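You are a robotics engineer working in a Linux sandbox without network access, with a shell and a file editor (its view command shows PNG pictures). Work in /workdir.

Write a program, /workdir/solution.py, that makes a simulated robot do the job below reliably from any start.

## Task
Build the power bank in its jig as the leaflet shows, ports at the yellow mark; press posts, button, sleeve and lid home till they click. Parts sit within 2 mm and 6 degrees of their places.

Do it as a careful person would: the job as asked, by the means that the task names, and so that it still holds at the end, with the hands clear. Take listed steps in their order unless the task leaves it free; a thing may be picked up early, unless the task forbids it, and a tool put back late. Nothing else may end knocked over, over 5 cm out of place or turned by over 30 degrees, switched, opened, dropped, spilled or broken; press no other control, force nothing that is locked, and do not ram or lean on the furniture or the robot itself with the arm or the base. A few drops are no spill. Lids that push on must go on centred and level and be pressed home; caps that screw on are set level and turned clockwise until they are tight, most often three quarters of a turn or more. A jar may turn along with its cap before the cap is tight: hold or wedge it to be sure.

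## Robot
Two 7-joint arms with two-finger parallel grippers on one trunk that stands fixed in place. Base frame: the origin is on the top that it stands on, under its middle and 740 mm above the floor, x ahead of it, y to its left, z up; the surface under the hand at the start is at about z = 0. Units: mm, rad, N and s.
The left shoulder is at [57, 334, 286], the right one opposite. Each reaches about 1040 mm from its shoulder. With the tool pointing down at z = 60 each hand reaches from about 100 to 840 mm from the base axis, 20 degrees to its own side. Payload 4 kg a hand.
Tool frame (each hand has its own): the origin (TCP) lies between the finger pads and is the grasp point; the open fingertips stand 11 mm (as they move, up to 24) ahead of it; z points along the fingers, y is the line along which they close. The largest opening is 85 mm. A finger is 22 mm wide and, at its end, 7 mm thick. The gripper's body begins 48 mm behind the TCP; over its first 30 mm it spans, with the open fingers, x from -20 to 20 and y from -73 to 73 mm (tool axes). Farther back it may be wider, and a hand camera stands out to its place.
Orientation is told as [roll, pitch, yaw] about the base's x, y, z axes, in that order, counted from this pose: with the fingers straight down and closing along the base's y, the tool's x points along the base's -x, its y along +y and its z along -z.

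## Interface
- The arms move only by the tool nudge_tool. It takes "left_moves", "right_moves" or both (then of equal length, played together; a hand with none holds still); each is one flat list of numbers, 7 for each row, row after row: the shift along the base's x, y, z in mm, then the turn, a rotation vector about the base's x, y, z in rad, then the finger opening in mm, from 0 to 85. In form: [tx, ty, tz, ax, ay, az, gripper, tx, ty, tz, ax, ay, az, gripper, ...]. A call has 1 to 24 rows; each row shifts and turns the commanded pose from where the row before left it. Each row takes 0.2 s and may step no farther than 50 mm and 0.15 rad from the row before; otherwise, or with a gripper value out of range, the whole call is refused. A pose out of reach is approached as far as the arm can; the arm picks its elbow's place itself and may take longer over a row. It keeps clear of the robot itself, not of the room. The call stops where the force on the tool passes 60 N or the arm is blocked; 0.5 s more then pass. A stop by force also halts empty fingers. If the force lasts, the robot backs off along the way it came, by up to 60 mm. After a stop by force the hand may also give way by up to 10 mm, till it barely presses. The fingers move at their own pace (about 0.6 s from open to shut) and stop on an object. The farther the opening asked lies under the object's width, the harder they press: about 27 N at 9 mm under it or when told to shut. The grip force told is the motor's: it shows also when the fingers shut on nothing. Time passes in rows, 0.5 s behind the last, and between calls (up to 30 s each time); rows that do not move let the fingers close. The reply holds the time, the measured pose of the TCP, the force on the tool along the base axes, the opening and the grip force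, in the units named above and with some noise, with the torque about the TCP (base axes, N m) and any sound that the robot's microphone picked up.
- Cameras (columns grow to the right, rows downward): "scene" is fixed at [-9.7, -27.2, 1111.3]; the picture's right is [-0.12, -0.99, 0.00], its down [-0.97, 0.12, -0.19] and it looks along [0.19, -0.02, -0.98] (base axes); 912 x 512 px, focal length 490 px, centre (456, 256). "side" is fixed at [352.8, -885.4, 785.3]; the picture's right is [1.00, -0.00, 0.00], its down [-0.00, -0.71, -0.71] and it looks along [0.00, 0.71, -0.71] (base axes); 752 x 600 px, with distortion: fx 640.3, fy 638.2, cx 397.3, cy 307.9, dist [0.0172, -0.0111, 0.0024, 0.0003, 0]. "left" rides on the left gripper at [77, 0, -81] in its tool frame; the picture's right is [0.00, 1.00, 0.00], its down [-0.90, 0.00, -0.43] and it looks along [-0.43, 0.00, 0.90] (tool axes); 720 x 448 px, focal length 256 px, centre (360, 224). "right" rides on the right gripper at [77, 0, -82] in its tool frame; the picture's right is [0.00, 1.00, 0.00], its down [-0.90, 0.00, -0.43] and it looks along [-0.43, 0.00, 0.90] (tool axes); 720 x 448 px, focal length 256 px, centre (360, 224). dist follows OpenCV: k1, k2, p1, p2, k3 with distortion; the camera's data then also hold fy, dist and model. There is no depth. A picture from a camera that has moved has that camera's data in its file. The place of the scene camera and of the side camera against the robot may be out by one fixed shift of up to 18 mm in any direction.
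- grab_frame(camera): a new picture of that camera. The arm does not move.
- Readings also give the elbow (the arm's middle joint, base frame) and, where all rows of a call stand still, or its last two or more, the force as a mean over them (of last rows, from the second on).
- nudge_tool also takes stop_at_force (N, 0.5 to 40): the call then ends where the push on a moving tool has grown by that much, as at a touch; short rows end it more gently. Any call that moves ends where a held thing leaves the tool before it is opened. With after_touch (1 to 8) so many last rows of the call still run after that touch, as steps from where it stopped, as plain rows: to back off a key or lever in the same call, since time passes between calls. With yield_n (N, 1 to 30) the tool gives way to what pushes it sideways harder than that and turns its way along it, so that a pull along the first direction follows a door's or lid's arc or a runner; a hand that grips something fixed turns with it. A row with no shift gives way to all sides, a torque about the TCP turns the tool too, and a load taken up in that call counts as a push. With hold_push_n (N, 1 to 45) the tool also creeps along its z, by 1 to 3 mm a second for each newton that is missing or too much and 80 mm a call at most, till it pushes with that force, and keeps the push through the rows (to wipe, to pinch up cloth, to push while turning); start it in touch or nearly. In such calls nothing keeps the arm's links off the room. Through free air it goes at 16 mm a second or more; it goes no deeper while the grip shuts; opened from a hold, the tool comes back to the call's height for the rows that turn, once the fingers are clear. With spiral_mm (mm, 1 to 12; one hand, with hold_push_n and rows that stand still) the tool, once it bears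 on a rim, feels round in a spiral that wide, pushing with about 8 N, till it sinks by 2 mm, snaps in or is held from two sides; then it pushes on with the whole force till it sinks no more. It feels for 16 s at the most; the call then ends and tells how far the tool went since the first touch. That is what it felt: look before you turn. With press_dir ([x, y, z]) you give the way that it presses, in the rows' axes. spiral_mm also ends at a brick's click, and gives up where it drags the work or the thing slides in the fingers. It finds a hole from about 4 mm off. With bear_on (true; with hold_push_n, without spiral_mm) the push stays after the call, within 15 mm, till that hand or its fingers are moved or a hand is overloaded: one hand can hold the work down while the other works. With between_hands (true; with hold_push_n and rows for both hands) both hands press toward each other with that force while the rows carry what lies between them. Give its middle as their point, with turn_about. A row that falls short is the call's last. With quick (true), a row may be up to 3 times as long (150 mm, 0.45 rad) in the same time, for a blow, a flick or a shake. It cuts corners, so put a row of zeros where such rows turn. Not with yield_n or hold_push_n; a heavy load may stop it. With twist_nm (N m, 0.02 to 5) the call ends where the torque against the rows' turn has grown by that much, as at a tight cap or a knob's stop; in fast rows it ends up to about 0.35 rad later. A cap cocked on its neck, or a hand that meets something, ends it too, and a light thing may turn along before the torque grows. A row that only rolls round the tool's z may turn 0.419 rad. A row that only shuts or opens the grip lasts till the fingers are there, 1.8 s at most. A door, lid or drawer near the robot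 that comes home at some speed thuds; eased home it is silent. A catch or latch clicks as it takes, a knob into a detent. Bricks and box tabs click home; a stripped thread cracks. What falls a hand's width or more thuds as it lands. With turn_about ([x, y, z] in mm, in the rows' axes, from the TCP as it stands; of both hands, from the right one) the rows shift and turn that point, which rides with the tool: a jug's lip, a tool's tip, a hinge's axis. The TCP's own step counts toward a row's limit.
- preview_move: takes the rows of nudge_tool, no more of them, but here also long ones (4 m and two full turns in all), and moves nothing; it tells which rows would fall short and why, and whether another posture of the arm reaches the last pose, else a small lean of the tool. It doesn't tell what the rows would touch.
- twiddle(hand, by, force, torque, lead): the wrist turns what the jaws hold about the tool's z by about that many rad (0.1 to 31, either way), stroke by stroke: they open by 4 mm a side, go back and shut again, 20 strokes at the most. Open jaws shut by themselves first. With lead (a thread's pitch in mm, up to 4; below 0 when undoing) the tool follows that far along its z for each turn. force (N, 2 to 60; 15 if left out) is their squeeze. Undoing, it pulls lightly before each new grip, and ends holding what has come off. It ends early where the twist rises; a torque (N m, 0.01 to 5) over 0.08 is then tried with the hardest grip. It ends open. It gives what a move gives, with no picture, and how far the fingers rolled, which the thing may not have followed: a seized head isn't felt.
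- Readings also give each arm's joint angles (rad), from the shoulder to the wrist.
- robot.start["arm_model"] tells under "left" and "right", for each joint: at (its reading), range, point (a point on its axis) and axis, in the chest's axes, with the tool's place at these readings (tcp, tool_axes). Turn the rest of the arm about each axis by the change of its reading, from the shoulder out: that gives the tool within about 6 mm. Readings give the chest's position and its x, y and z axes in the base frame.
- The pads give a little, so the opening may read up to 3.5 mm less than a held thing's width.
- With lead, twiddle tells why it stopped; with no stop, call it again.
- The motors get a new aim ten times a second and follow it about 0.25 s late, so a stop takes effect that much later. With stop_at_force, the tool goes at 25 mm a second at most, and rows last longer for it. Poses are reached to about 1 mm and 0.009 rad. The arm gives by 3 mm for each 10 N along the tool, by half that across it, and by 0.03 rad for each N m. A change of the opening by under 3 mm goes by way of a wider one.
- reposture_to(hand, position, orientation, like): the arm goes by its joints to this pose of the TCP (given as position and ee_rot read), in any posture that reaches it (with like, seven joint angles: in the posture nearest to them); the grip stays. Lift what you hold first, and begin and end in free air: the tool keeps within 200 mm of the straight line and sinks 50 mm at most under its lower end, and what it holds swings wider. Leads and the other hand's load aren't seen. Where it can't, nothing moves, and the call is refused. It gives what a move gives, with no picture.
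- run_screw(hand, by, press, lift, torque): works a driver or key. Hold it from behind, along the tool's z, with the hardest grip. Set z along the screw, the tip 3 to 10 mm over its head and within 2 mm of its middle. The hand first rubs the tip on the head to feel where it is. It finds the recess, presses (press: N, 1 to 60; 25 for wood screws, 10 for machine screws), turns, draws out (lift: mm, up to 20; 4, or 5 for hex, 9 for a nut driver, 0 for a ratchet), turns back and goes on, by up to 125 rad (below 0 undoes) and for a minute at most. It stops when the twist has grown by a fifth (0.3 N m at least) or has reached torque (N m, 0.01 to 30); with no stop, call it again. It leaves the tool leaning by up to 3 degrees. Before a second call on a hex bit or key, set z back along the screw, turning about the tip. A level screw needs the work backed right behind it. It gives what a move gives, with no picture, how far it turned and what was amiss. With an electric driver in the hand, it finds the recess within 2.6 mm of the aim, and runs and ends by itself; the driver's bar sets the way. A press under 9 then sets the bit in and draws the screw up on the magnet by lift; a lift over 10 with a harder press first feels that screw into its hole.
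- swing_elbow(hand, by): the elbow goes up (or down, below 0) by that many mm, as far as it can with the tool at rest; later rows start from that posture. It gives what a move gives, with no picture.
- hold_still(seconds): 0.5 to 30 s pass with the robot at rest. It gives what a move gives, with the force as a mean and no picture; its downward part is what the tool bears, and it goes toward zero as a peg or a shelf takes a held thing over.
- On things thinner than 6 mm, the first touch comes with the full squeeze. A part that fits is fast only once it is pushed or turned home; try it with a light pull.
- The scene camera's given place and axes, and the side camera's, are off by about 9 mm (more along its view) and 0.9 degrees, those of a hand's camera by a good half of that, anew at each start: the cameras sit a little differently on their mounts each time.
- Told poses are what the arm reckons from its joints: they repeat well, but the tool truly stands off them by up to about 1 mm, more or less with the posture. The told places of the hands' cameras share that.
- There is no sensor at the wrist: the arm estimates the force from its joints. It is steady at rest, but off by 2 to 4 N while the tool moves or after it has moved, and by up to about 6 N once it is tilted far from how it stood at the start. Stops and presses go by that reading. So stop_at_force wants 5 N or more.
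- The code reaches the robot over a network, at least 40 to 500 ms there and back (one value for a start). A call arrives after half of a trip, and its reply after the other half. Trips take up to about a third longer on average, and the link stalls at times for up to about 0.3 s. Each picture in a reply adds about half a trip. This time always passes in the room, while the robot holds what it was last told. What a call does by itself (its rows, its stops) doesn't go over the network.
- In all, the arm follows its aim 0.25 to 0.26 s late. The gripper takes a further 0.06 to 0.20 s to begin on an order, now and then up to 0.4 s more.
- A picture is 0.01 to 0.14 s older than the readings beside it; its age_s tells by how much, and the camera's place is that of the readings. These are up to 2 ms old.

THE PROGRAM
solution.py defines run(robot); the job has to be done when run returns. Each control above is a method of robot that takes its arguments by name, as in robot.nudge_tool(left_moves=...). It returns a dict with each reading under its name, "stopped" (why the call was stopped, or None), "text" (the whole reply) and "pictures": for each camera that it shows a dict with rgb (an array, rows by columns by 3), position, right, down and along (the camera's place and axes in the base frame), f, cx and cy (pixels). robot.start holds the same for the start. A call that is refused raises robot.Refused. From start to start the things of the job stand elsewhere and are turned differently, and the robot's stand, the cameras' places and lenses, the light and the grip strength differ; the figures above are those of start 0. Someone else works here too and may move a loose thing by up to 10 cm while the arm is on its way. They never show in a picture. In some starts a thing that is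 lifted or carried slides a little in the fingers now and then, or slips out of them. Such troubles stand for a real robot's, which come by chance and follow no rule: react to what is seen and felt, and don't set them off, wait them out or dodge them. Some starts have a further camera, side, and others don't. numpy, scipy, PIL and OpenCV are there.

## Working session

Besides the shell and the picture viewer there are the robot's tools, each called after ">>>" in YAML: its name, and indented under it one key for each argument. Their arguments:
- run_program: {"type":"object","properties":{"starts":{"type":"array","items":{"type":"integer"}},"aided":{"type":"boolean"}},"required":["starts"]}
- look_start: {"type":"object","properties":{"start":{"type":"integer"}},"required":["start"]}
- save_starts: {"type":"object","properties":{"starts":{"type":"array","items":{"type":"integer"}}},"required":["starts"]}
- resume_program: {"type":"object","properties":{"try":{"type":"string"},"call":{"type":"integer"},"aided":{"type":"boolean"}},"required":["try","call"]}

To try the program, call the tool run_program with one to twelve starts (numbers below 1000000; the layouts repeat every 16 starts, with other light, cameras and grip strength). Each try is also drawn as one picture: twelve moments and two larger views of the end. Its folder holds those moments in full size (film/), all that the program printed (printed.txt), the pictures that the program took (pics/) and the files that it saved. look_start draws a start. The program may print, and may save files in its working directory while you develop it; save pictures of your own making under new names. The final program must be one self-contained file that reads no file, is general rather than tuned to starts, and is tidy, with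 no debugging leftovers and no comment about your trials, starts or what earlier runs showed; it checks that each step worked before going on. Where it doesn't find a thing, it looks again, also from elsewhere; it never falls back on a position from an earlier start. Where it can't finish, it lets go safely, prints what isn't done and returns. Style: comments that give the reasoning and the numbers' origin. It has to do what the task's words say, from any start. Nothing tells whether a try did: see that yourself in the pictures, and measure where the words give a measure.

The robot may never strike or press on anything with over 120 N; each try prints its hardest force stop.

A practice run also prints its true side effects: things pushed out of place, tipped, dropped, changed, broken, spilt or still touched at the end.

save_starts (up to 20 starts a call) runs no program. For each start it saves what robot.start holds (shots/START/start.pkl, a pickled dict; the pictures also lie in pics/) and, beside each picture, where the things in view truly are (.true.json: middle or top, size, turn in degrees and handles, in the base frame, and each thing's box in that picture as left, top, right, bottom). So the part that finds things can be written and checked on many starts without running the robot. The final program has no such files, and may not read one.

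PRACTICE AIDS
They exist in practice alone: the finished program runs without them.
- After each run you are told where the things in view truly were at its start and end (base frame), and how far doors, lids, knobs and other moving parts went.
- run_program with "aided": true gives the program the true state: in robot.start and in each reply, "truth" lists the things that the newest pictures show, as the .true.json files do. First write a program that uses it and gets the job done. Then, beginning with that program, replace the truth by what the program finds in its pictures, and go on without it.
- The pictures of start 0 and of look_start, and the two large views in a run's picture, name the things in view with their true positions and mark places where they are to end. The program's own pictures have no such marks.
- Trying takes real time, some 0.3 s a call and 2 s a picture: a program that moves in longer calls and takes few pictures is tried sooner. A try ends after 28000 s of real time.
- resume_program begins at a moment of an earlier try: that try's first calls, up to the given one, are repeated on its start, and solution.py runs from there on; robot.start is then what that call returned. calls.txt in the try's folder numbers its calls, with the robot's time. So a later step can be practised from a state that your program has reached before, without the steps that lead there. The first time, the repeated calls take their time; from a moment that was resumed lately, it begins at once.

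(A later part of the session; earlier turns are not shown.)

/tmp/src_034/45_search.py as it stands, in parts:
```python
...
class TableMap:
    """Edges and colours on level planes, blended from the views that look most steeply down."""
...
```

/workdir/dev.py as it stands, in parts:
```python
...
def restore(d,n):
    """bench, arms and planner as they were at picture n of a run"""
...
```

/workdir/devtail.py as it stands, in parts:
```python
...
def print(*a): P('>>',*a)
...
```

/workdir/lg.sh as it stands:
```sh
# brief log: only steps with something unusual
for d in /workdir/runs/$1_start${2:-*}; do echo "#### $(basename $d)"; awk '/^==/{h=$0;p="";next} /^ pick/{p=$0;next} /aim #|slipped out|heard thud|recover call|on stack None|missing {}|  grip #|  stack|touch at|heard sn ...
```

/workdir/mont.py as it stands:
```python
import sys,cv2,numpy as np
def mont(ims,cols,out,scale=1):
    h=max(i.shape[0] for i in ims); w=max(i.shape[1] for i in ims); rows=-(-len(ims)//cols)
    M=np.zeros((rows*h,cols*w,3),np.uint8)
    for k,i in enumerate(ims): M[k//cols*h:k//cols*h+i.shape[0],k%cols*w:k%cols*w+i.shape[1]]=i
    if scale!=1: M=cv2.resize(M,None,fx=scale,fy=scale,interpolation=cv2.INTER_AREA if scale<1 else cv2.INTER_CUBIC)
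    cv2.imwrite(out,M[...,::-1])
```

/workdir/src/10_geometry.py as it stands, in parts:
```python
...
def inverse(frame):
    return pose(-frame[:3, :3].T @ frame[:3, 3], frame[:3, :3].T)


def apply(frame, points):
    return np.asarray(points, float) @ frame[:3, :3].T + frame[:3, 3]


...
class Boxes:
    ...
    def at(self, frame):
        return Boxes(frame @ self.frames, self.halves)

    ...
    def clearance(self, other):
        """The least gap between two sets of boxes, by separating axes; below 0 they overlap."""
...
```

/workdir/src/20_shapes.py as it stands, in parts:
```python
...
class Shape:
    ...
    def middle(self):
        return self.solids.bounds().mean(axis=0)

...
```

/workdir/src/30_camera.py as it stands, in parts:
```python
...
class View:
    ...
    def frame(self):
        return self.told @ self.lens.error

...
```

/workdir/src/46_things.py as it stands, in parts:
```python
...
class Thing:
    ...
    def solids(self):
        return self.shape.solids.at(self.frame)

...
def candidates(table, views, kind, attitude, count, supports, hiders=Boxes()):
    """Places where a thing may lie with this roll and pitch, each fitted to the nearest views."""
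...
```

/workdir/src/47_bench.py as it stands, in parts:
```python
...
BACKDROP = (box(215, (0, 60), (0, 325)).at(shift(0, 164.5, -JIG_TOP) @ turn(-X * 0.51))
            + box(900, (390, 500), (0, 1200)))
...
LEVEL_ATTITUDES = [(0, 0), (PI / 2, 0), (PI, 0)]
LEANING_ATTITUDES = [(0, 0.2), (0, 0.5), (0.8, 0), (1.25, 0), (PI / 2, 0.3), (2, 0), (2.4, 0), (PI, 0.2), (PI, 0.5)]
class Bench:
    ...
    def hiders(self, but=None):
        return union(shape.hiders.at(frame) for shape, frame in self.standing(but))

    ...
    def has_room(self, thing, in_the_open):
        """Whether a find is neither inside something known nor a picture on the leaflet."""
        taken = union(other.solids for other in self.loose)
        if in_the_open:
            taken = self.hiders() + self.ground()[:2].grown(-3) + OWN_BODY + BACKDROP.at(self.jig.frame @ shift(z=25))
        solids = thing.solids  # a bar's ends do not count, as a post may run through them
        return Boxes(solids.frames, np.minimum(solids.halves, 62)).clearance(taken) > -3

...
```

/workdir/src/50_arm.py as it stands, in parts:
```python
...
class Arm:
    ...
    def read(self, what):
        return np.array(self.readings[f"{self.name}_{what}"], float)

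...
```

```bash
cd /workdir && cat src/45_search.py && sh lg.sh 036 154 | tail -40 | cut -c1-220; ls t*.py | tail -5; cat t49.py
```

```text
# ---------------------------------------------------------------------------
# Searching the table for a shape
# ---------------------------------------------------------------------------

GRID = 2.0  # mm for each pixel of a map


class TableMap:
    """Edges and colours on level planes, blended from the views that look most steeply down."""

    def __init__(self, views, low, high):
        self.low = np.array(low, float)
        self.size = tuple(int(n) for n in (high - self.low) / GRID)
        self.layers, self.planes = [self.flatten(view) for view in views], {}

    @staticmethod
    def flatten(view):
        """The view as a camera that looks straight down would have it."""
        slopes = np.arange(-200, 201) / 200
        rays = np.dstack([*np.meshgrid(slopes, slopes), -np.ones((401, 401))])
        points = view.eye + rays * view.eye[2]
        rgb = cv2.GaussianBlur(sample(view.rgb, view.project(points)) * view.lens.gain, (0, 0), 0.7)
        dx, dy = (cv2.Sobel(rgb, -1, *order, scale=1 / 8) for order in ((1, 0), (0, 1)))
        # An edge's direction is doubled, so that it is the same from either side.
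        edges = np.dstack([(dx * dx - dy * dy).sum(axis=2), 2 * (dx * dy).sum(axis=2)])
        edges /= ((dx * dx + dy * dy).sum(axis=2) + (3 + rgb.mean(axis=2) / 20) ** 2)[..., None]
        weight = view.shows(points) * length(rays) ** -16 * (300 / view.eye[2]) ** 2
        return view.eye, np.clip(rgb, 0, 255).astype(np.uint8), np.dstack([edges, weight]).astype(np.float32)

    def plane(self, height, colour):
        if (height, colour) not in self.planes:
            total = np.zeros((*self.size[::-1], 4), np.float32)
            for eye, rgb, rest in self.layers:
                weight = rest[..., 2:]
                layer = np.dstack([rest[..., :2], colour_match(rgb.astype(np.float32), colour), weight ** 0]) * weight
                scale = (eye[2] - height) / 200 / GRID
                to_map = np.column_stack([np.eye(2) * scale, (eye[:2] - self.low) / GRID - 200 * scale])
                total += cv2.warpAffine(layer, to_map, self.size)
            self.planes[height, colour] = cv2.GaussianBlur(total[..., :3] / (total[..., 3:] + 1e-4), (0, 0), 0.8)
        return self.planes[height, colour]

    @staticmethod
    def template(shape):
        """A shape seen from above: edges along its outline, its colour inside and not outside."""
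        eye = Z * 1e5
        point, tangent, _, colour = shape.outline(eye)
        seen = ~shape.hiders.hide(eye, point)
        point, tangent, colour = point[seen], tangent[seen, :2], colour[seen]
        main, out, weight = np.bincount(colour).argmax(), unit(tangent)[:, ::-1] * (1, -1), length(tangent)
        reach = int(np.abs(point[:, :2]).max() / GRID) + 3
        kernel = np.zeros((2 * reach + 1, 2 * reach + 1, 3), np.float32)
        for channel, offset, value in ((0, 0, out[:, 0] ** 2 - out[:, 1] ** 2), (1, 0, 2 * out[:, 0] * out[:, 1]),
                                       (2, -1.5, 0.6 * (colour == main)), (2, 3, -0.3 * (colour == main))):
            column, row = np.round((point[:, :2] + out * offset) / GRID + reach).astype(int).T
            np.add.at(kernel[..., channel], (row, column), value * weight / weight.sum())
        return kernel, np.median(point[:, 2]), main

    def guesses(self, shape, rest, yaws, supports, count):
        """The likeliest poses of a shape that rests in this way at one of these heights."""
        best, poses = np.full(self.size[::-1], -1, np.float32), []
        which = np.zeros(best.shape, int)
        for yaw in yaws:
            kernel, height, colour = self.template(shape.at(turn(Z * yaw) @ rest))
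            for support in supports:
                plane = self.plane(8 * ((height + support) // 8) + 4, colour)
                plane = cv2.copyMakeBorder(plane, *[len(kernel) // 2] * 4, cv2.BORDER_CONSTANT)
                score = cv2.matchTemplate(plane, kernel, cv2.TM_CCORR)
                which[score > best] = len(poses)
                best = np.maximum(best, score)
                poses.append(shift(z=support) @ turn(Z * yaw) @ rest)
        peaks = np.argwhere(best == ndimage.maximum_filter(best, 11))
        peaks = peaks[np.argsort(-best[tuple(peaks.T)])[:count]]
        return [shift(*(self.low + GRID * peak[::-1])) @ poses[which[tuple(peak)]] for peak in peaks]


 pick left [415 252  52] c5.1 g0.0 o14 q0.75
  DROP carry [442 156 225] call 179
  found post [442 156  52] [-0. -0.  1.] q0.75 truth 443 156 z-14-75 y-132 t0
== minus rail 0  t=395 call=228 pic=65
 pick left [307 122  17] c3.5 g0.0 o14 q0.79
  DROP carry [337 -12 162] call 246
  side minus rail [   0 -191] up -1.0 TURNED
  found minus rail [407  -1  21] [ 0.12  0.15 -0.98] q0.92 truth 408 -2 z-14-13 y-37 t169
 pick right [407  -1  21] c4.0 g1.4 o14 q0.92
 handover [351 119 239] [-0.  1.  0.] call 275
== deep spacer 0  t=557 call=319 pic=86
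 pick left [373 122  17] c2.3 g0.0 o14 q0.79
  DROP carry [352 -52 162] call 337
  found deep spacer [394 -52  17] [ 0. -0.  1.] q0.79 truth 394 -53 z-14-6 y-90 t180
== cell 33  t=852 call=516 pic=131
 pick right [ 118 -175   33] c4.3 g1.0 o14 q0.72
  DROP lift [ 118 -172  133] call 534
  found cell [  84 -121    9] [-0.   -1.    0.01] q0.74 truth 85 -123 z-26-0 y-148 t90
== cell 55  t=989 call=581 pic=145
 pick left [  84 -121    9] c7.2 g4.2 o9 q0.74
  GRIP #147 [1.8 1.8 4.8|-22 94 -1] q0.58 w67.2 searched [-3.   1.5  4.1]
 SET DOWN call 598
 pick left [345 140  16] c5.5 g0.6 o14 q0.58
 handover [327 165 238] [-0.18 -0.39 -0.9 ] call 622
== shallow spacer 0  t=1156 call=656 pic=159
 pick left [520 170  11] c3.7 g1.0 o9 q0.75
  DROP carry [505 128 166] call 675
  search 51s, effort 1, missing {'shallow spacer': 1}
  search 36s, effort 0, missing {'shallow spacer': 1, 'button': 1}
  search 158s, effort 1, missing {'shallow spacer': 1}
  found shallow spacer [500 -76   8] [-0.    0.89  0.45] q0.42 truth 507 126 z-19-0 y-16 t3
survey 6 of 6 [330.23 -99.18  22.  ] pics 245 [('shallow spacer', [500, -76, 8], 0.42)]
  CLEAR ('sleeve', array([ 439, -321,   51])) 9s call 855
 SET DOWN call 870
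  SHOVE right [486  21  32] [0.99 0.   0.12] [ 0.12  0.   -0.99] [   0 -279    0] call 876
  feel: left 12.7 [486.5  21.7  45. ] [2.4 0.9 1. ]
>> shallow spacer: the shallow spacer lay where no grasp had room
  search 50s, effort 1, missing {'shallow spacer': 1}
STOPPED
end t=1699 real=2333 cpu=690
t6.py
t7.py
t8.py
t9.py
tri.py
exec(open('dev.py').read())
for d in sys.argv[1:]:
    V,B0=survey_set(d); t0=time.time()
    M=TableMap(V,*TABLE_AREA); B=Bench(); B.find_jig(M,V); miss=B.find_parts(M,V,[s.kind for s in STEPS],0); out=[]
    for t in B.loose:
        o=min([x for x in B0.loose if x.kind==t.kind],key=lambda x:length(x.middle-t.middle))
        e=length(o.middle-t.middle); dz=t.frame[:3,2]@o.frame[:3,2]; dx=t.frame[:3,0]@o.frame[:3,0]
        if e>2 or dz<.99 or (t.kind in ONE_WAY and dx<.99) or t.share<.5: out.append('%s q%.2f e%.1f z%.2f x%.2f'%(t.kind,t.share,e,dz,dx))
    F=[(t.share,t) for a in LEVEL_ATTITUDES for t in candidates(M,V,'board',a,5,(0,8))]
    b=[t for t in B0.loose if t.kind=='board'][0]; B.loose=[]
    F=sorted([(round(float(q),2),t.middle.astype(int).tolist()) for q,t in F if length(t.middle-b.middle)>60 and B.has_room(t,True)])[::-1][:2]
    print(d,dict(miss),out,'false boards',F,'%ds'%(time.time()-t0),flush=True)
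```

```bash
cd /workdir && cat drops2.py; cat mk.sh; cat final.py; cat src/50_arm.py
```

```text
MAXREC=40; DROP={}
def _plan(s,st):
    if 'rng' not in DROP: DROP['rng']=np.random.default_rng(int(abs(sum(SPY.r.start['left_position'])*1000+SPY.r.start['pictures']['left']['f']*977)))
    r=DROP['rng']; DROP['at']=str(r.choice(['lift','carry','carry','carry','stack'])) if r.random()<{'cell':.25,'post':.4,'button':.9,'board':.8}.get(st.kind,.5) else ''; DROP['m']=0
wrap(Builder,'do_step',_plan)
def _let(a,what):
    DROP['at']=''; P('  DROP',what,a.tool[:3,3].astype(int),'call',SPY.calls+2); a.set_opening(a.width+8); a.set_opening(0); raise Mishap('slipped out')
def _thr(s,a,st,place):
    r=DROP['rng']; goal=raised(shift(z=st.entry-st.seat)@s.bench.stack@place@inverse(a.grip),a.load_boxes())
    if DROP['at']=='lift':
        a.slide(shift(z=-r.uniform(0,70))@a.aim,stop_at_force=7); _let(a,'lift')
    if DROP['at'] in('carry','stack'):
        s.park(s.plan.other(a)); q=a.read('joint angles'); mid=a.posture(q+(r.uniform(.1,.95) if DROP['at']=='carry' else r.uniform(.96,1))*(a.joints_for(goal)-q))[0]
        if a.reaches(mid): s.go_over(a,mid)
        _let(a,DROP['at'])
wrap(Builder,'thread',_thr)
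def _cap(s,*a):
    DROP['m']+=1
    if DROP['m']>7: raise Stop()
wrap(Builder,'recover',_cap)
cd /workdir; cat src/*.py devhead.py devtail.py $1 > solution.py; python -m py_compile solution.py
import glob
open('/workdir/solution.py','w').write('\n\n\n'.join(open(f).read().strip('\n') for f in sorted(glob.glob('/workdir/src/*.py')))+'\n')
# ---------------------------------------------------------------------------
# One arm
# ---------------------------------------------------------------------------

# From robot.start["arm_model"], with some room left at the joints' limits and
# at the straight elbow and wrist.
SHOULDER, UPPER_ARM, FOREARM, HAND = np.array([60, 330, 285.7]), 420.8, 314.3, 309.5
LOWEST_JOINTS = np.array([-2.3, -0.3, -3.0, 0.35, -2.85, 0.05, -2.85])
HIGHEST_JOINTS = np.array([2.3, 1.9, 3.0, 2.51, 2.85, 1.95, 2.85])
# The hand camera with its bracket, the plug opposite, the wrist and its collar.
WRIST_BOXES = (box((30, 97), 20, (-115, -72)) + box((-60, -30), 17, (-137, -85))
               + box(46, 46, (-HAND - 46, -140)) + box((30, 86), 50, (-215, -155)))
SHUT = 0.4  # mm; empty jaws read 0, and the thinnest hold is 1.4


class Mishap(Exception):
    """A step did not go as it should; the caller looks again and tries anew."""


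def hand_pose(place, yaw, pitch=0.0):
    """The hand pointing down. Its camera looks straight down at a pitch of 0.445."""
    return pose(place) @ turn(Z * yaw) @ turn(Y * (PI + pitch))


@lru_cache
def hand_boxes(opening):
    return gripper_boxes(opening) + WRIST_BOXES


def strain(joints):
    """A cost for postures near a joint's limit, where the arm follows less well."""
    room = np.minimum(joints - LOWEST_JOINTS, HIGHEST_JOINTS - joints)
    return 5 * np.maximum((0.2, 0.1, 0, 0.3, 0.3, 0.35, 0.3) - room, 0).sum() + 0.1 * abs(joints[6]) + 0.5 * joints[1]


def gap(moving, fixed):
    """The clearance between two sets of boxes, of which only the near ones count."""
    return moving.clearance(fixed.near(moving.middles, length(moving.halves).max() + 20))


def step_between(start, goal):
    """The shift and the turn, about the base's axes, from one pose to another."""
    return np.r_[goal[:3, 3] - start[:3, 3], turn_of(goal @ inverse(start))]


def stepped(start, step):
    return pose(step[:3]) @ turn_about(start[:3, 3], step[3:]) @ start


class Arm:
    def __init__(self, robot, readings, name):
        self.robot, self.readings, self.name = robot, readings, name
        self.side = 1 if name == "left" else -1
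        self.shoulder = SHOULDER * (1, self.side, 1)
        self.signs = np.array([-self.side, 1, self.side, 1, self.side, 1, self.side])
        self.parked = hand_pose((270, 600 * self.side, 250), PI)
        self.lens = Lens()
        self.aim, self.opening = self.tool, 85.0  # what the arm was last told
        self.held, self.held_width, self.setbacks = None, 0.0, 0
        # The held thing's pose in the tool frame: as measured, and as expected from how it was taken.
        self.grip = self.expected_grip = np.eye(4)
        self.grip_views = []

    def read(self, what):
        return np.array(self.readings[f"{self.name}_{what}"], float)

    @property
    def tool(self):
        axes = Rotation.from_euler("xyz", self.read("ee_rot")).as_matrix()
        return pose(self.read("position"), axes) @ turn(Y * PI)

    @property
    def width(self):
        return float(self.read("grip_width"))

    def take(self, thing, grip):
        self.held, self.held_width, self.setbacks = thing, self.width, 0
        self.expect(grip)

    def expect(self, grip):
        self.grip, self.expected_grip, self.grip_views = grip, grip, []

    def has_lost(self):
        """Whether the jaws have closed by more than the 3.5 mm that the pads can give."""
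        return self.held is not None and self.width < max(self.held_width - 4, SHUT)

    def let_go(self):
        self.held = None
        self.set_opening(self.held_width + 8)

    def joints_for(self, tool):
        """The joint angles with the elbow up, or None where the pose is out of reach."""
        wrist = apply(tool, -HAND * Z) - self.shoulder
        cosine = (wrist @ wrist - UPPER_ARM ** 2 - FOREARM ** 2) / (2 * UPPER_ARM * FOREARM)
        elbow, heading = np.arccos(np.clip(cosine, -1, 1)), np.arctan2(wrist[1], wrist[0])
        lean = np.arccos(unit(wrist)[2]) - np.arctan2(FOREARM * np.sin(elbow), UPPER_ARM + FOREARM * np.cos(elbow))
        rest = turn(-Y * (lean + elbow)) @ turn(-Z * heading) @ tool
        joints = np.array([heading, lean, 0, elbow, np.arctan2(rest[1, 2], rest[0, 2]), tilt_of(rest),
                           np.arctan2(-rest[2, 1], rest[2, 0])]) * self.signs
        return joints if ((joints > LOWEST_JOINTS) & (joints < HIGHEST_JOINTS)).all() else None

    def posture(self, joints):
        """The tool's pose and the boxes of the two long links at these angles."""
        q = joints * self.signs
        upper = pose(self.shoulder) @ turn(Z * q[0]) @ turn(Y * q[1]) @ turn(Z * q[2])
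        fore = upper @ shift(z=UPPER_ARM) @ turn(Y * q[3])
        wrist = fore @ shift(z=FOREARM) @ turn(Z * q[4]) @ turn(Y * q[5])
        links = box(48, 70, (0, UPPER_ARM + 48)).at(upper) + box(44, 50, (0, FOREARM)).at(fore)
        return wrist @ turn(Z * (q[6] + PI)) @ shift(z=HAND), links

    def limb(self, tool, opening):
        """The whole arm's boxes with the hand at this pose, which must be in reach."""
        return self.posture(self.joints_for(tool))[1] + hand_boxes(opening).at(tool)

    def reaches(self, *tools):
        return all(self.joints_for(tool) is not None for tool in tools)

    def load_boxes(self):
        """The hand and what it holds, in the tool frame."""
        return hand_boxes(round(self.width)) + (self.held.shape.solids.at(self.grip) if self.held else Boxes())

    def boxes(self):
        return self.posture(self.read("joint angles"))[1] + self.load_boxes().at(self.tool)

    def listen(self, reply):
        """A catch snaps as it takes, and pops if it springs open again."""
        heard = str(reply.get("heard"))
        self.readings["snaps"] += heard.count("snap") + heard.count("click")
        self.readings["pops"] += heard.count("pop")
        return reply

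    def look(self):
        picture = self.listen(self.robot.grab_frame(camera=self.name))["pictures"][self.name]
        view = View(picture, self.tool, self.width, self.lens)
        if self.held:
            view.hiders = self.held.shape.solids.at(self.tool @ self.grip).grown(1)
        return view

    def nudge(self, steps, **options):
        """Play the steps as rows. Returns whether all of them were played."""
        rows = [float(v) for step in steps for v in (*step, self.opening)]
        self.readings.update(self.listen(self.robot.nudge_tool(**{f"{self.name}_moves": rows}, **options)))
        for step in steps:
            self.aim = stepped(self.aim, step)
        if self.readings["stopped"]:
            self.aim = self.tool
        return not self.readings["stopped"]

    def slide(self, goal, pace=30.0, **options):
        """Go straight to a pose, by `pace` mm a row. Returns whether nothing stopped it."""
        step = step_between(self.aim, goal)
        count = int(max(length(step[:3]) / pace, length(step[3:]) / 0.12)) + 1  # a row may turn by 0.15 rad
        return all(self.nudge([step / count] * min(24, count - done), **options) for done in range(0, count, 24))

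    def move(self, goal, pace=30.0):
        for _ in range(2):
            if not self.slide(goal, pace):
                break
            if length(self.tool[:3, 3] - goal[:3, 3]) < 4:
                return
            self.aim = self.tool
        raise Mishap(f"the {self.name} hand did not get there ({self.readings['stopped']})")

    def feel(self, goal, force=7.0, pace=5.0):
        """Go on until something is touched. Returns the way that was left, in mm."""
        self.slide(goal, pace, stop_at_force=force)
        return length(self.tool[:3, 3] - goal[:3, 3])

    def settle(self, goal, points, within):
        """Bring these points (tool frame) to within so many mm of their goals, sideways.

        Every move of some size ends up to half a mm and 5 mrad off, by chance,
        while tiny moves go in jerks of 1 mm. So the hand draws back a little
        and comes again until it stands well.
        """
        self.move(goal, 15)
        for attempt in range(12):
            if length((apply(self.tool, points) - apply(goal, points))[:, :2]).max() < within + 0.02 * attempt:
                break
            away = np.array([1.5, 1.5, 0, 0.015, 0.015, 0.015]) * (-1) ** attempt + (0, 0, 3, 0, 0, 0)
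            self.nudge([away, 0.25 * step_between(self.tool, goal) - away, np.zeros(6)])

    def set_opening(self, opening):
        self.opening = float(np.clip(opening, 0, 85))
        self.nudge([np.zeros(6)])

    def sweep(self, goal):
        """Go the way that evenly turning joints would, but by rows."""
        start, end = self.read("joint angles"), self.joints_for(goal)
        for joints in np.linspace(start, end, 2 + int(np.abs(end - start).max() / 0.25))[1:]:
            if not self.slide(self.posture(joints)[0]):
                return
        self.move(goal)

    def reposture(self, goal):
        angles = Rotation.from_matrix((goal @ turn(Y * PI))[:3, :3]).as_euler("xyz")
        try:
            self.readings.update(self.listen(self.robot.reposture_to(
                hand=self.name, position=goal[:3, 3].tolist(), orientation=angles.tolist(),
                like=self.joints_for(goal).tolist())))
        except self.robot.Refused:
            self.sweep(goal)
        self.aim = self.tool if self.readings["stopped"] else goal
        if self.readings["stopped"]:
            raise Mishap(f"the {self.name} arm was stopped ({self.readings['stopped']})")
```

```bash
cd /workdir && cat > t50.py <<'E'
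exec(open('dev.py').read())
for d,pics,kind,true in (('036_start154',range(162,167),'shallow spacer',(507,126,10)),('036_start158',range(292,297),'sleeve',(485,-94,47))):
    V,B,A,PL,st=restore(d,pics[0]); views=[V[i] for i in pics]; place=np.array(true,float)
    print(d,st.kind,'jig',B.jig.frame[:3,3],'true in jig frame',apply(inverse(B.jig.frame),place))
    M=TableMap(views,place[:2]-230,place[:2]+230)
    for att,sup in [(a,(0,8)) for a in LEVEL_ATTITUDES]+[(a,(12,)) for a in LEANING_ATTITUDES]+[((.5,0),(0,)),((.8,0),(0,)),((.45,0),(12,))]:
        for t in candidates(M,views,kind,att,9,sup,B.hiders()):
            if t.share>.35: print(np.round(att,2),sup,t.middle.round(),t.up,'q%.2f'%t.share,'room',B.has_room(t,True),'gap backdrop %.1f'%t.solids.clearance(BACKDROP.at(B.jig.frame)))
E
python t50.py
```

```text
036_start154 shallow spacer jig [330.23 -99.18  22.  ] true in jig frame [-224.9   177.13  -11.99]
[0 0] (0, 8) [507. 127.  13.] [0.04 0.03 1.  ] q0.70 room False gap backdrop -18.8
[0 0] (0, 8) [486. 133.  13.] [0.04 0.02 1.  ] q0.53 room False gap backdrop -16.4
[0 0] (0, 8) [528. 121.  12.] [0.04 0.03 1.  ] q0.50 room False gap backdrop -18.8
[0 0] (0, 8) [465. 139.  14.] [0.04 0.01 1.  ] q0.44 room False gap backdrop -10.4
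[0 0] (0, 8) [550. 115.  11.] [0.04 0.04 1.  ] q0.42 room False gap backdrop -18.7
[0.  0.2] (12,) [507. 127.  13.] [-0.04 -0.04  1.  ] q0.69 room False gap backdrop -18.8
[0.8 0. ] (12,) [507. 127.  13.] [-0.04  0.06  1.  ] q0.69 room False gap backdrop -18.6
[0.8 0. ] (12,) [486. 133.  13.] [-0.04 -0.04  1.  ] q0.51 room False gap backdrop -16.6
[0.5 0. ] (0,) [507. 127.  13.] [-0.04 -0.02  1.  ] q0.70 room False gap backdrop -18.8
[0.5 0. ] (0,) [486. 133.  13.] [-0.04 -0.02  1.  ] q0.52 room False gap backdrop -16.4
[0.5 0. ] (0,) [528. 121.  12.] [-0.04 -0.04  1.  ] q0.50 room False gap backdrop -18.8
[0.5 0. ] (0,) [465. 139.  14.] [-0.04 -0.02  1.  ] q0.44 room False gap backdrop -10.5
[0.5 0. ] (0,) [550. 115.  11.] [-0.04 -0.05  1.  ] q0.42 room False gap backdrop -18.7
[0.8 0. ] (0,) [507. 127.  13.] [-0.04 -0.02  1.  ] q0.70 room False gap backdrop -18.8
[0.8 0. ] (0,) [486. 133.  13.] [-0.04 -0.02  1.  ] q0.52 room False gap backdrop -16.4
[0.8 0. ] (0,) [528. 121.  12.] [-0.04 -0.05  1.  ] q0.50 room False gap backdrop -18.7
[0.8 0. ] (0,) [465. 139.  14.] [-0.04 -0.01  1.  ] q0.44 room False gap backdrop -10.4
[0.45 0.  ] (12,) [507. 127.  13.] [-0.04 -0.04  1.  ] q0.69 room False gap backdrop -18.8
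[0.45 0.  ] (12,) [486. 133.  13.] [-0.04 -0.02  1.  ] q0.52 room False gap backdrop -16.4
[0.45 0.  ] (12,) [355. 259.  13.] [0.01 0.28 0.96] q0.64 room False gap backdrop 141.8
[0.45 0.  ] (12,) [528. 121.  12.] [-0.04 -0.03  1.  ] q0.50 room False gap backdrop -18.8
[0.45 0.  ] (12,) [465. 139.  14.] [-0.04 -0.03  1.  ] q0.44 room False gap backdrop -10.6
036_start158 sleeve jig [329.81  50.52  22.01] true in jig frame [144.31 155.39  25.  ]
[1.57 0.  ] (0, 8) [488. -93.  27.] [-0.01  0.97  0.25] q0.40 room False gap backdrop -23.6
[0.8 0. ] (12,) [486. -94.  46.] [0.   0.8  0.61] q0.60 room False gap backdrop -2.1
[0.8 0. ] (12,) [486. -94.  46.] [0.   0.8  0.61] q0.60 room False gap backdrop -2.1
[1.25 0.  ] (12,) [486. -94.  46.] [0.   0.8  0.61] q0.60 room False gap backdrop -2.1
[2 0] (12,) [486. -94.  46.] [-0.    0.8  -0.61] q0.61 room False gap backdrop -2.1
[2.4 0. ] (12,) [486. -94.  46.] [-0.    0.8  -0.61] q0.61 room False gap backdrop -2.1
[2.4 0. ] (12,) [486. -94.  46.] [-0.    0.8  -0.61] q0.61 room False gap backdrop -2.1
[0.5 0. ] (0,) [486. -94.  46.] [0.   0.8  0.61] q0.60 room False gap backdrop -2.1
[0.8 0. ] (0,) [486. -94.  46.] [0.   0.8  0.61] q0.60 room False gap backdrop -2.1
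[0.8 0. ] (0,) [486. -94.  46.] [0.   0.8  0.61] q0.60 room False gap backdrop -2.1
[0.45 0.  ] (12,) [486. -94.  46.] [0.   0.8  0.61] q0.60 room False gap backdrop -2.1
[0.45 0.  ] (12,) [486. -94.  46.] [0.   0.8  0.61] q0.60 room False gap backdrop -2.1
```

```bash
cd /workdir && sh lg.sh 036 163 | tail -40 | cut -c1-200; echo ......; sh lg.sh 036 148 | tail -22 | cut -c1-200; grep -l "w1\.[0-9] \|w0\.[5-9] " runs/03*/log.txt | head -20
```

```text
== deep spacer 0  t=362 call=226 pic=66
 pick left [422 221  17] c2.3 g0.0 o14 q0.84
  DROP lift [422 221 113] call 244
  found deep spacer [422 221  18] [-0. -0.  1.] q0.84 truth 422 222 z-14-6 y-91 t0
== cell 11  t=610 call=391 pic=104
 pick left [646 299  33] c2.3 g0.0 o14 q0.72
  DROP carry [428  13 196] call 411
  found cell [428  12  41] [-0. -0.  1.] q0.84 truth 429 13 z-14-53 y84 t0
== cell 55  t=748 call=492 pic=126
 pick right [ 198 -331   33] c4.8 g2.0 o14 q0.60
  DROP carry [ 348 -117  200] call 510
  found cell [ 386 -149   17] [0.   1.   0.01] q0.73 truth 387 -149 z-18-8 y47 t90
 pick right [ 386 -149   17] c4.8 g1.1 o14 q0.73
 handover [234 118 238] [ 0.02  0.43 -0.9 ] call 538
== shallow spacer 0  t=888 call=574 pic=145
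 pick left [488 221  14] c2.3 g0.0 o14 q0.81
  DROP stack [382   1 158] call 592
  found shallow spacer [452   1  14] [ 0. -0.  1.] q0.83 truth 453 2 z-14--2 y-92 t0
== board 0  t=1026 call=677 pic=172
 pick right [ 280 -424    5] c3.9 g1.0 o14 q0.65
  DROP stack [388   5 165] call 696
  side board [-175 -169  -22 -169 -175  -22   -9  -22] up -0.6 TURNED
  found board [425 -21  14] [ 0.    0.77 -0.64] q0.74 truth 426 -21 z-21-6 y-94 t130
  SHOVE left [436  75  37] [ 0. -1.  0.] [-0. -0. -1.] [  0 -49   0] call 710
>> board: the board lay where no grasp had room
  side board [-167 -188  -35 -167 -188  -35   -1  -35] up -0.6 TURNED
  found board [422 -66  14] [-0.    0.77 -0.64] q0.72 truth 424 -66 z-21-6 y-95 t130
 pick left [422 -66  14] c6.2 g3.8 o14 q0.72
>> board: the board does not sit in the fingers as it should
>> board: the board does not sit in the fingers as it should
>> board: the board does not sit in the fingers as it should
 SET DOWN call 750
 pick left [345 180  19] c3.2 g1.5 o14 q0.63
  GRIP #192 [9.5 -0.2 19.0|3 356 9] q0.54 w1.4 searched [ 9.3  0.5 21. ]
 handover [286 157 238] [-0.43 -0.82 -0.37] call 771
>> board: the board does not sit in the fingers as it should
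>> board: the board does not sit in the fingers as it should
>> board: the board does not sit in the fingers as it should
STOPPED
end t=1253 real=1374 cpu=183
......
>> cell: found no grip to place the cell with
 pick right [ 345 -140   41] c1.7 g0.0 o14 q0.75
 SET DOWN call 1199
 pick right [ 345 -140   41] c1.7 g0.0 o14 q0.75
   !stop nudge_tool stopped in row 7 (right hand): the held thing left the tool; the commanded pose is now the measured one
>> cell: the right hand did not get there (stopped in row 7 (right hand): the held thing left the tool; the commanded pose is now the measured one)
  found cell [ 346 -140   42] [ 0. -0.  1.] q0.83 truth 345 -140 z-14-53 y-138 t0
 pick right [ 346 -140   42] c1.7 g0.0 o14 q0.83
 SET DOWN call 1247
 pick right [ 345 -140   41] c1.7 g0.0 o14 q0.73
 SET DOWN call 1268
 pick right [ 345 -140   41] c1.7 g0.0 o14 q0.73
 SET DOWN call 1289
 pick right [ 345 -140   41] c1.7 g0.0 o14 q0.75
 SET DOWN call 1310
 pick right [ 345 -140   41] c1.7 g0.0 o14 q0.75
 SET DOWN call 1331
 pick right [ 345 -140   41] c1.7 g0.0 o14 q0.74
 SET DOWN call 1352
>> cell: found no grip to place the cell with
STOPPED
end t=2664 real=3073 cpu=654
runs/030_start108/log.txt
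runs/036_start155/log.txt
runs/036_start163/log.txt
```

```bash
cd /workdir && cat devtail.py | cut -c1-260; cat lg.sh
```

```text
import builtins,traceback
def print(*a): P('>>',*a)
_NAMES={'case foot':'foot','minus rail':'minus rail','deep cell spacer':'deep spacer','shallow cell spacer':'shallow spacer','plus rail':'plus rail','charging board':'board','round cell':'cell','brass post':'post','push button':'button','case sleeve':'sleeve',
def d6(a,b):
    s=step_between(a,b); return '[%.1f %.1f %.1f|%d %d %d]'%(*s[:3],*(s[3:]*1000))
def wrap(cls,name,before=None,after=None):
    f=getattr(cls,name)
    def g(s,*a,**k):
        c=before(s,*a,**k) if before else None; r=f(s,*a,**k)
        if after: after(s,c,r,*a,**k)
        return r
    setattr(cls,name,g)
STATE=open('state.seq','wb')
def dump(s,what):
    b=s.bench; pickle.dump(dict(what=what,n=SPY.n,calls=SPY.calls,todo=len(s.todo),jig=b.jig.frame,racks=[r.frame for r in b.racks],stack=b.stack,loose=[(t.kind,t.frame,t.share) for t in b.loose],arms={a.name:dict(error=a.lens.error,gain=a.lens.gain,grip=a.gri
def tr(kind,p):
    c=sorted([t for t in SPY.truth or [] if _NAMES.get(t['name'])==kind],key=lambda t:length(p-t['centre'])); return c[0] if c else None
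def tnear(kind,p):
    c=tr(kind,p); return 'truth %d %d z%d-%d y%d t%d'%(*c['centre'][:2],*np.array(c['foot_top_z'])-22,c['yaw'],c['tilt']) if c else ''
_fit,_ev=fit,evidence; LAST={}; EV=[]
def fit(*a,**k):
    r=_fit(*a,**k); LAST['q']=r[1]; LAST['n']=LAST.get('n',0)+1; return r
def evidence(*a,**k):
    EV.append(_ev(*a,**k)); return EV[-1]
def _step(s,st): SPY.tag=st.kind; P('== %s %d  t=%d call=%d pic=%d'%(st.kind,st.x,s.readings['clock'],SPY.calls,SPY.n)); dump(s,'step')
wrap(Builder,'do_step',_step)
wrap(Worker,'survey',None,lambda s,c,r:P('survey',len(s.bench.loose),'of',len(s.todo),s.bench.jig.frame[:3,3],'pics',SPY.n,[(t.kind,t.middle.astype(int).tolist(),round(float(t.share),2)) for t in s.bench.loose if t.share<.46]))
wrap(Planner,'pick',None,lambda s,c,r,*a:r and P(' pick',r.arm.name,r.thing.middle.astype(int),'c%.1f g%.1f o%d q%.2f'%(r.cost,r.grasp.cost,r.opening-r.grasp.width,r.thing.share)))
wrap(Worker,'aim_at',lambda s,a,t,*x:t.frame,lambda s,c,r,a,t,*x:P('  aim #%d'%(SPY.n-1),d6(c,t.frame),'q%.2f'%t.share,tnear(t.kind,t.middle)))
wrap(Thing,'choose_side',lambda s,*a:EV.clear(),lambda s,c,r,v,*a:len(EV)>1 and (r or SPY.tag) and P('  side',s.kind,np.array(EV).astype(int),'up %.1f'%s.up[2],'TURNED' if r else ''))
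def _grip(s,c,r,a,**k):
    t=tr(a.held.kind,a.held.middle); st=step_between(c[0],a.grip); big=length(st[:3])>2.5 or length(st[3:])>.035
    P('  GRIP' if big else '  grip','#%d'%(SPY.n-1),d6(c[0],a.grip),'q%.2f w%.1f'%(a.held.share,a.width),'searched' if LAST['n']-c[1]>5 else '',(a.tool[:3,:3].T@(a.held.middle-t['centre'])).round(1) if t else ''); dump(s,'grip')
wrap(Worker,'measure_grip',lambda s,a,**k:(a.grip,LAST['n']),_grip)
wrap(Worker,'hand_over',lambda s,a,m:P(' handover',m.giver_tool[:3,3].astype(int),m.giver_tool[:3,2],'call',SPY.calls))
wrap(Worker,'set_down',lambda s,a:P(' SET DOWN call',SPY.calls))
wrap(Worker,'shove',lambda s,a,st,w:P('  SHOVE',a.name,st[:3,3].astype(int),st[:3,1],st[:3,2],w.astype(int),'call',SPY.calls))
wrap(Planner,'drawing_out',None,lambda s,c,r,a:r and P('  draw out',d6(a.aim,r[-1])))
wrap(Bench,'add',None,lambda s,c,r,t,v:SPY.tag in(t.kind,'x') and P('  found',t.kind,t.middle.astype(int),t.up,'q%.2f'%t.share,tnear(t.kind,t.middle)))
wrap(Bench,'find_parts',lambda *a:time.process_time(),lambda s,c,r,*a:(r or SPY.tag) and P('  search %ds, effort %d, missing'%(time.process_time()-c,a[-1]),dict(r)))
wrap(Arm,'sweep',lambda s,g:P('  sweep',s.name,g[:3,3].astype(int)))
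wrap(Builder,'measure_stack',None,lambda s,c,r,*a:(P('  stack',d6(s.bench.jig.frame,s.bench.stack),'q%.2f'%LAST['q']),dump(s,'stack')))
wrap(Builder,'lower',None,lambda s,c,r,a,h,*x,**k:(s.readings['stopped'] or s.height(a)>h+2.5) and P('  %s at %.1f (aim %.1f)'%('touch' if h<s.todo[0].seat else 'MISS',s.height(a),h),tnear(a.held.kind,a.held.middle)))
wrap(Builder,'press',lambda s,st:P('  PRESS call',SPY.calls))
wrap(Bench,'on_stack',None,lambda s,c,r,*a:P('  on stack',r and (r.middle,r.share)))
wrap(Builder,'recover',lambda s,*a,**k:P('  recover call',SPY.calls,'pic',SPY.n,[(x.tool[:3,3].astype(int).tolist(),x.width) for x in s.arms if x.held]))
MAXREC=14
def _sv(s):
    s.nsv=getattr(s,'nsv',0)+1
    if s.nsv>2: raise Stop()
wrap(Worker,'survey',_sv)
def _feel(s,c,r,g,*a,**k):
    if sys._getframe(2).f_code.co_name in('shove','close_on') and r>2.5: P('  feel: left %.1f'%r,s.tool[:3,3],s.read('wrist_force'))
import sys
wrap(Arm,'feel',None,_feel)
class Stop(BaseException): pass
def _rec(s,*a,**k):
    s.nrec=getattr(s,'nrec',0)+1
    if s.nrec>MAXREC: raise Stop()
wrap(Builder,'recover',_rec)
def main(B): B.build()
def run(robot):
    global SPY
    SPY=Spy(robot); t0=time.time()
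    try: main(Builder(SPY))
    except Stop: P('STOPPED')
    except Exception: P(traceback.format_exc())
    P('end t=%d real=%d cpu=%d'%(SPY.last['clock'],time.time()-t0,time.process_time()))
wrap(Thing,'reconsider',lambda s,*a:(s.frame,s.share),lambda s,c,r,*a:r and P('  RECONSIDERED',s.kind,d6(c[0],s.frame),'%.2f>%.2f'%(c[1],s.share)))
wrap(Bench,'is_mirage',None,lambda s,c,r,t:r and P('  mirage',t.kind,t.middle.astype(int),'q%.2f'%t.share,tnear(t.kind,t.middle)))
wrap(Planner,'clearing',lambda *a:time.process_time(),lambda s,c,r,t:P('  CLEAR',r[0] and (r[0].thing.kind,r[0].thing.middle.astype(int)),'%ds call %d'%(time.process_time()-c,SPY.calls)))
wrap(Thing,'choose_face',lambda s,*a:EV.clear(),lambda s,c,r,v,h:(P('  FACE #%d-%d'%(SPY.n-len(v),SPY.n-1),s.middle.astype(int),s.frame[:3,2],'q%.2f'%s.share,np.array(EV).astype(int),tnear('button',s.middle)),pickle.dump((SPY.n-len(v),SPY.n,s.middle,h.frames,h
# brief log: only steps with something unusual
for d in /workdir/runs/$1_start${2:-*}; do echo "#### $(basename $d)"; awk '/^==/{h=$0;p="";next} /^ pick/{p=$0;next} /aim #|slipped out|heard thud|recover call|on stack None|missing {}|  grip #|  stack|touch at|heard snap|  side/ && !/TURNED/{next} {if(h){print h;h=""} if(p){print p;p=""} print}' $d/log.txt | cut -c1-210; done
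```

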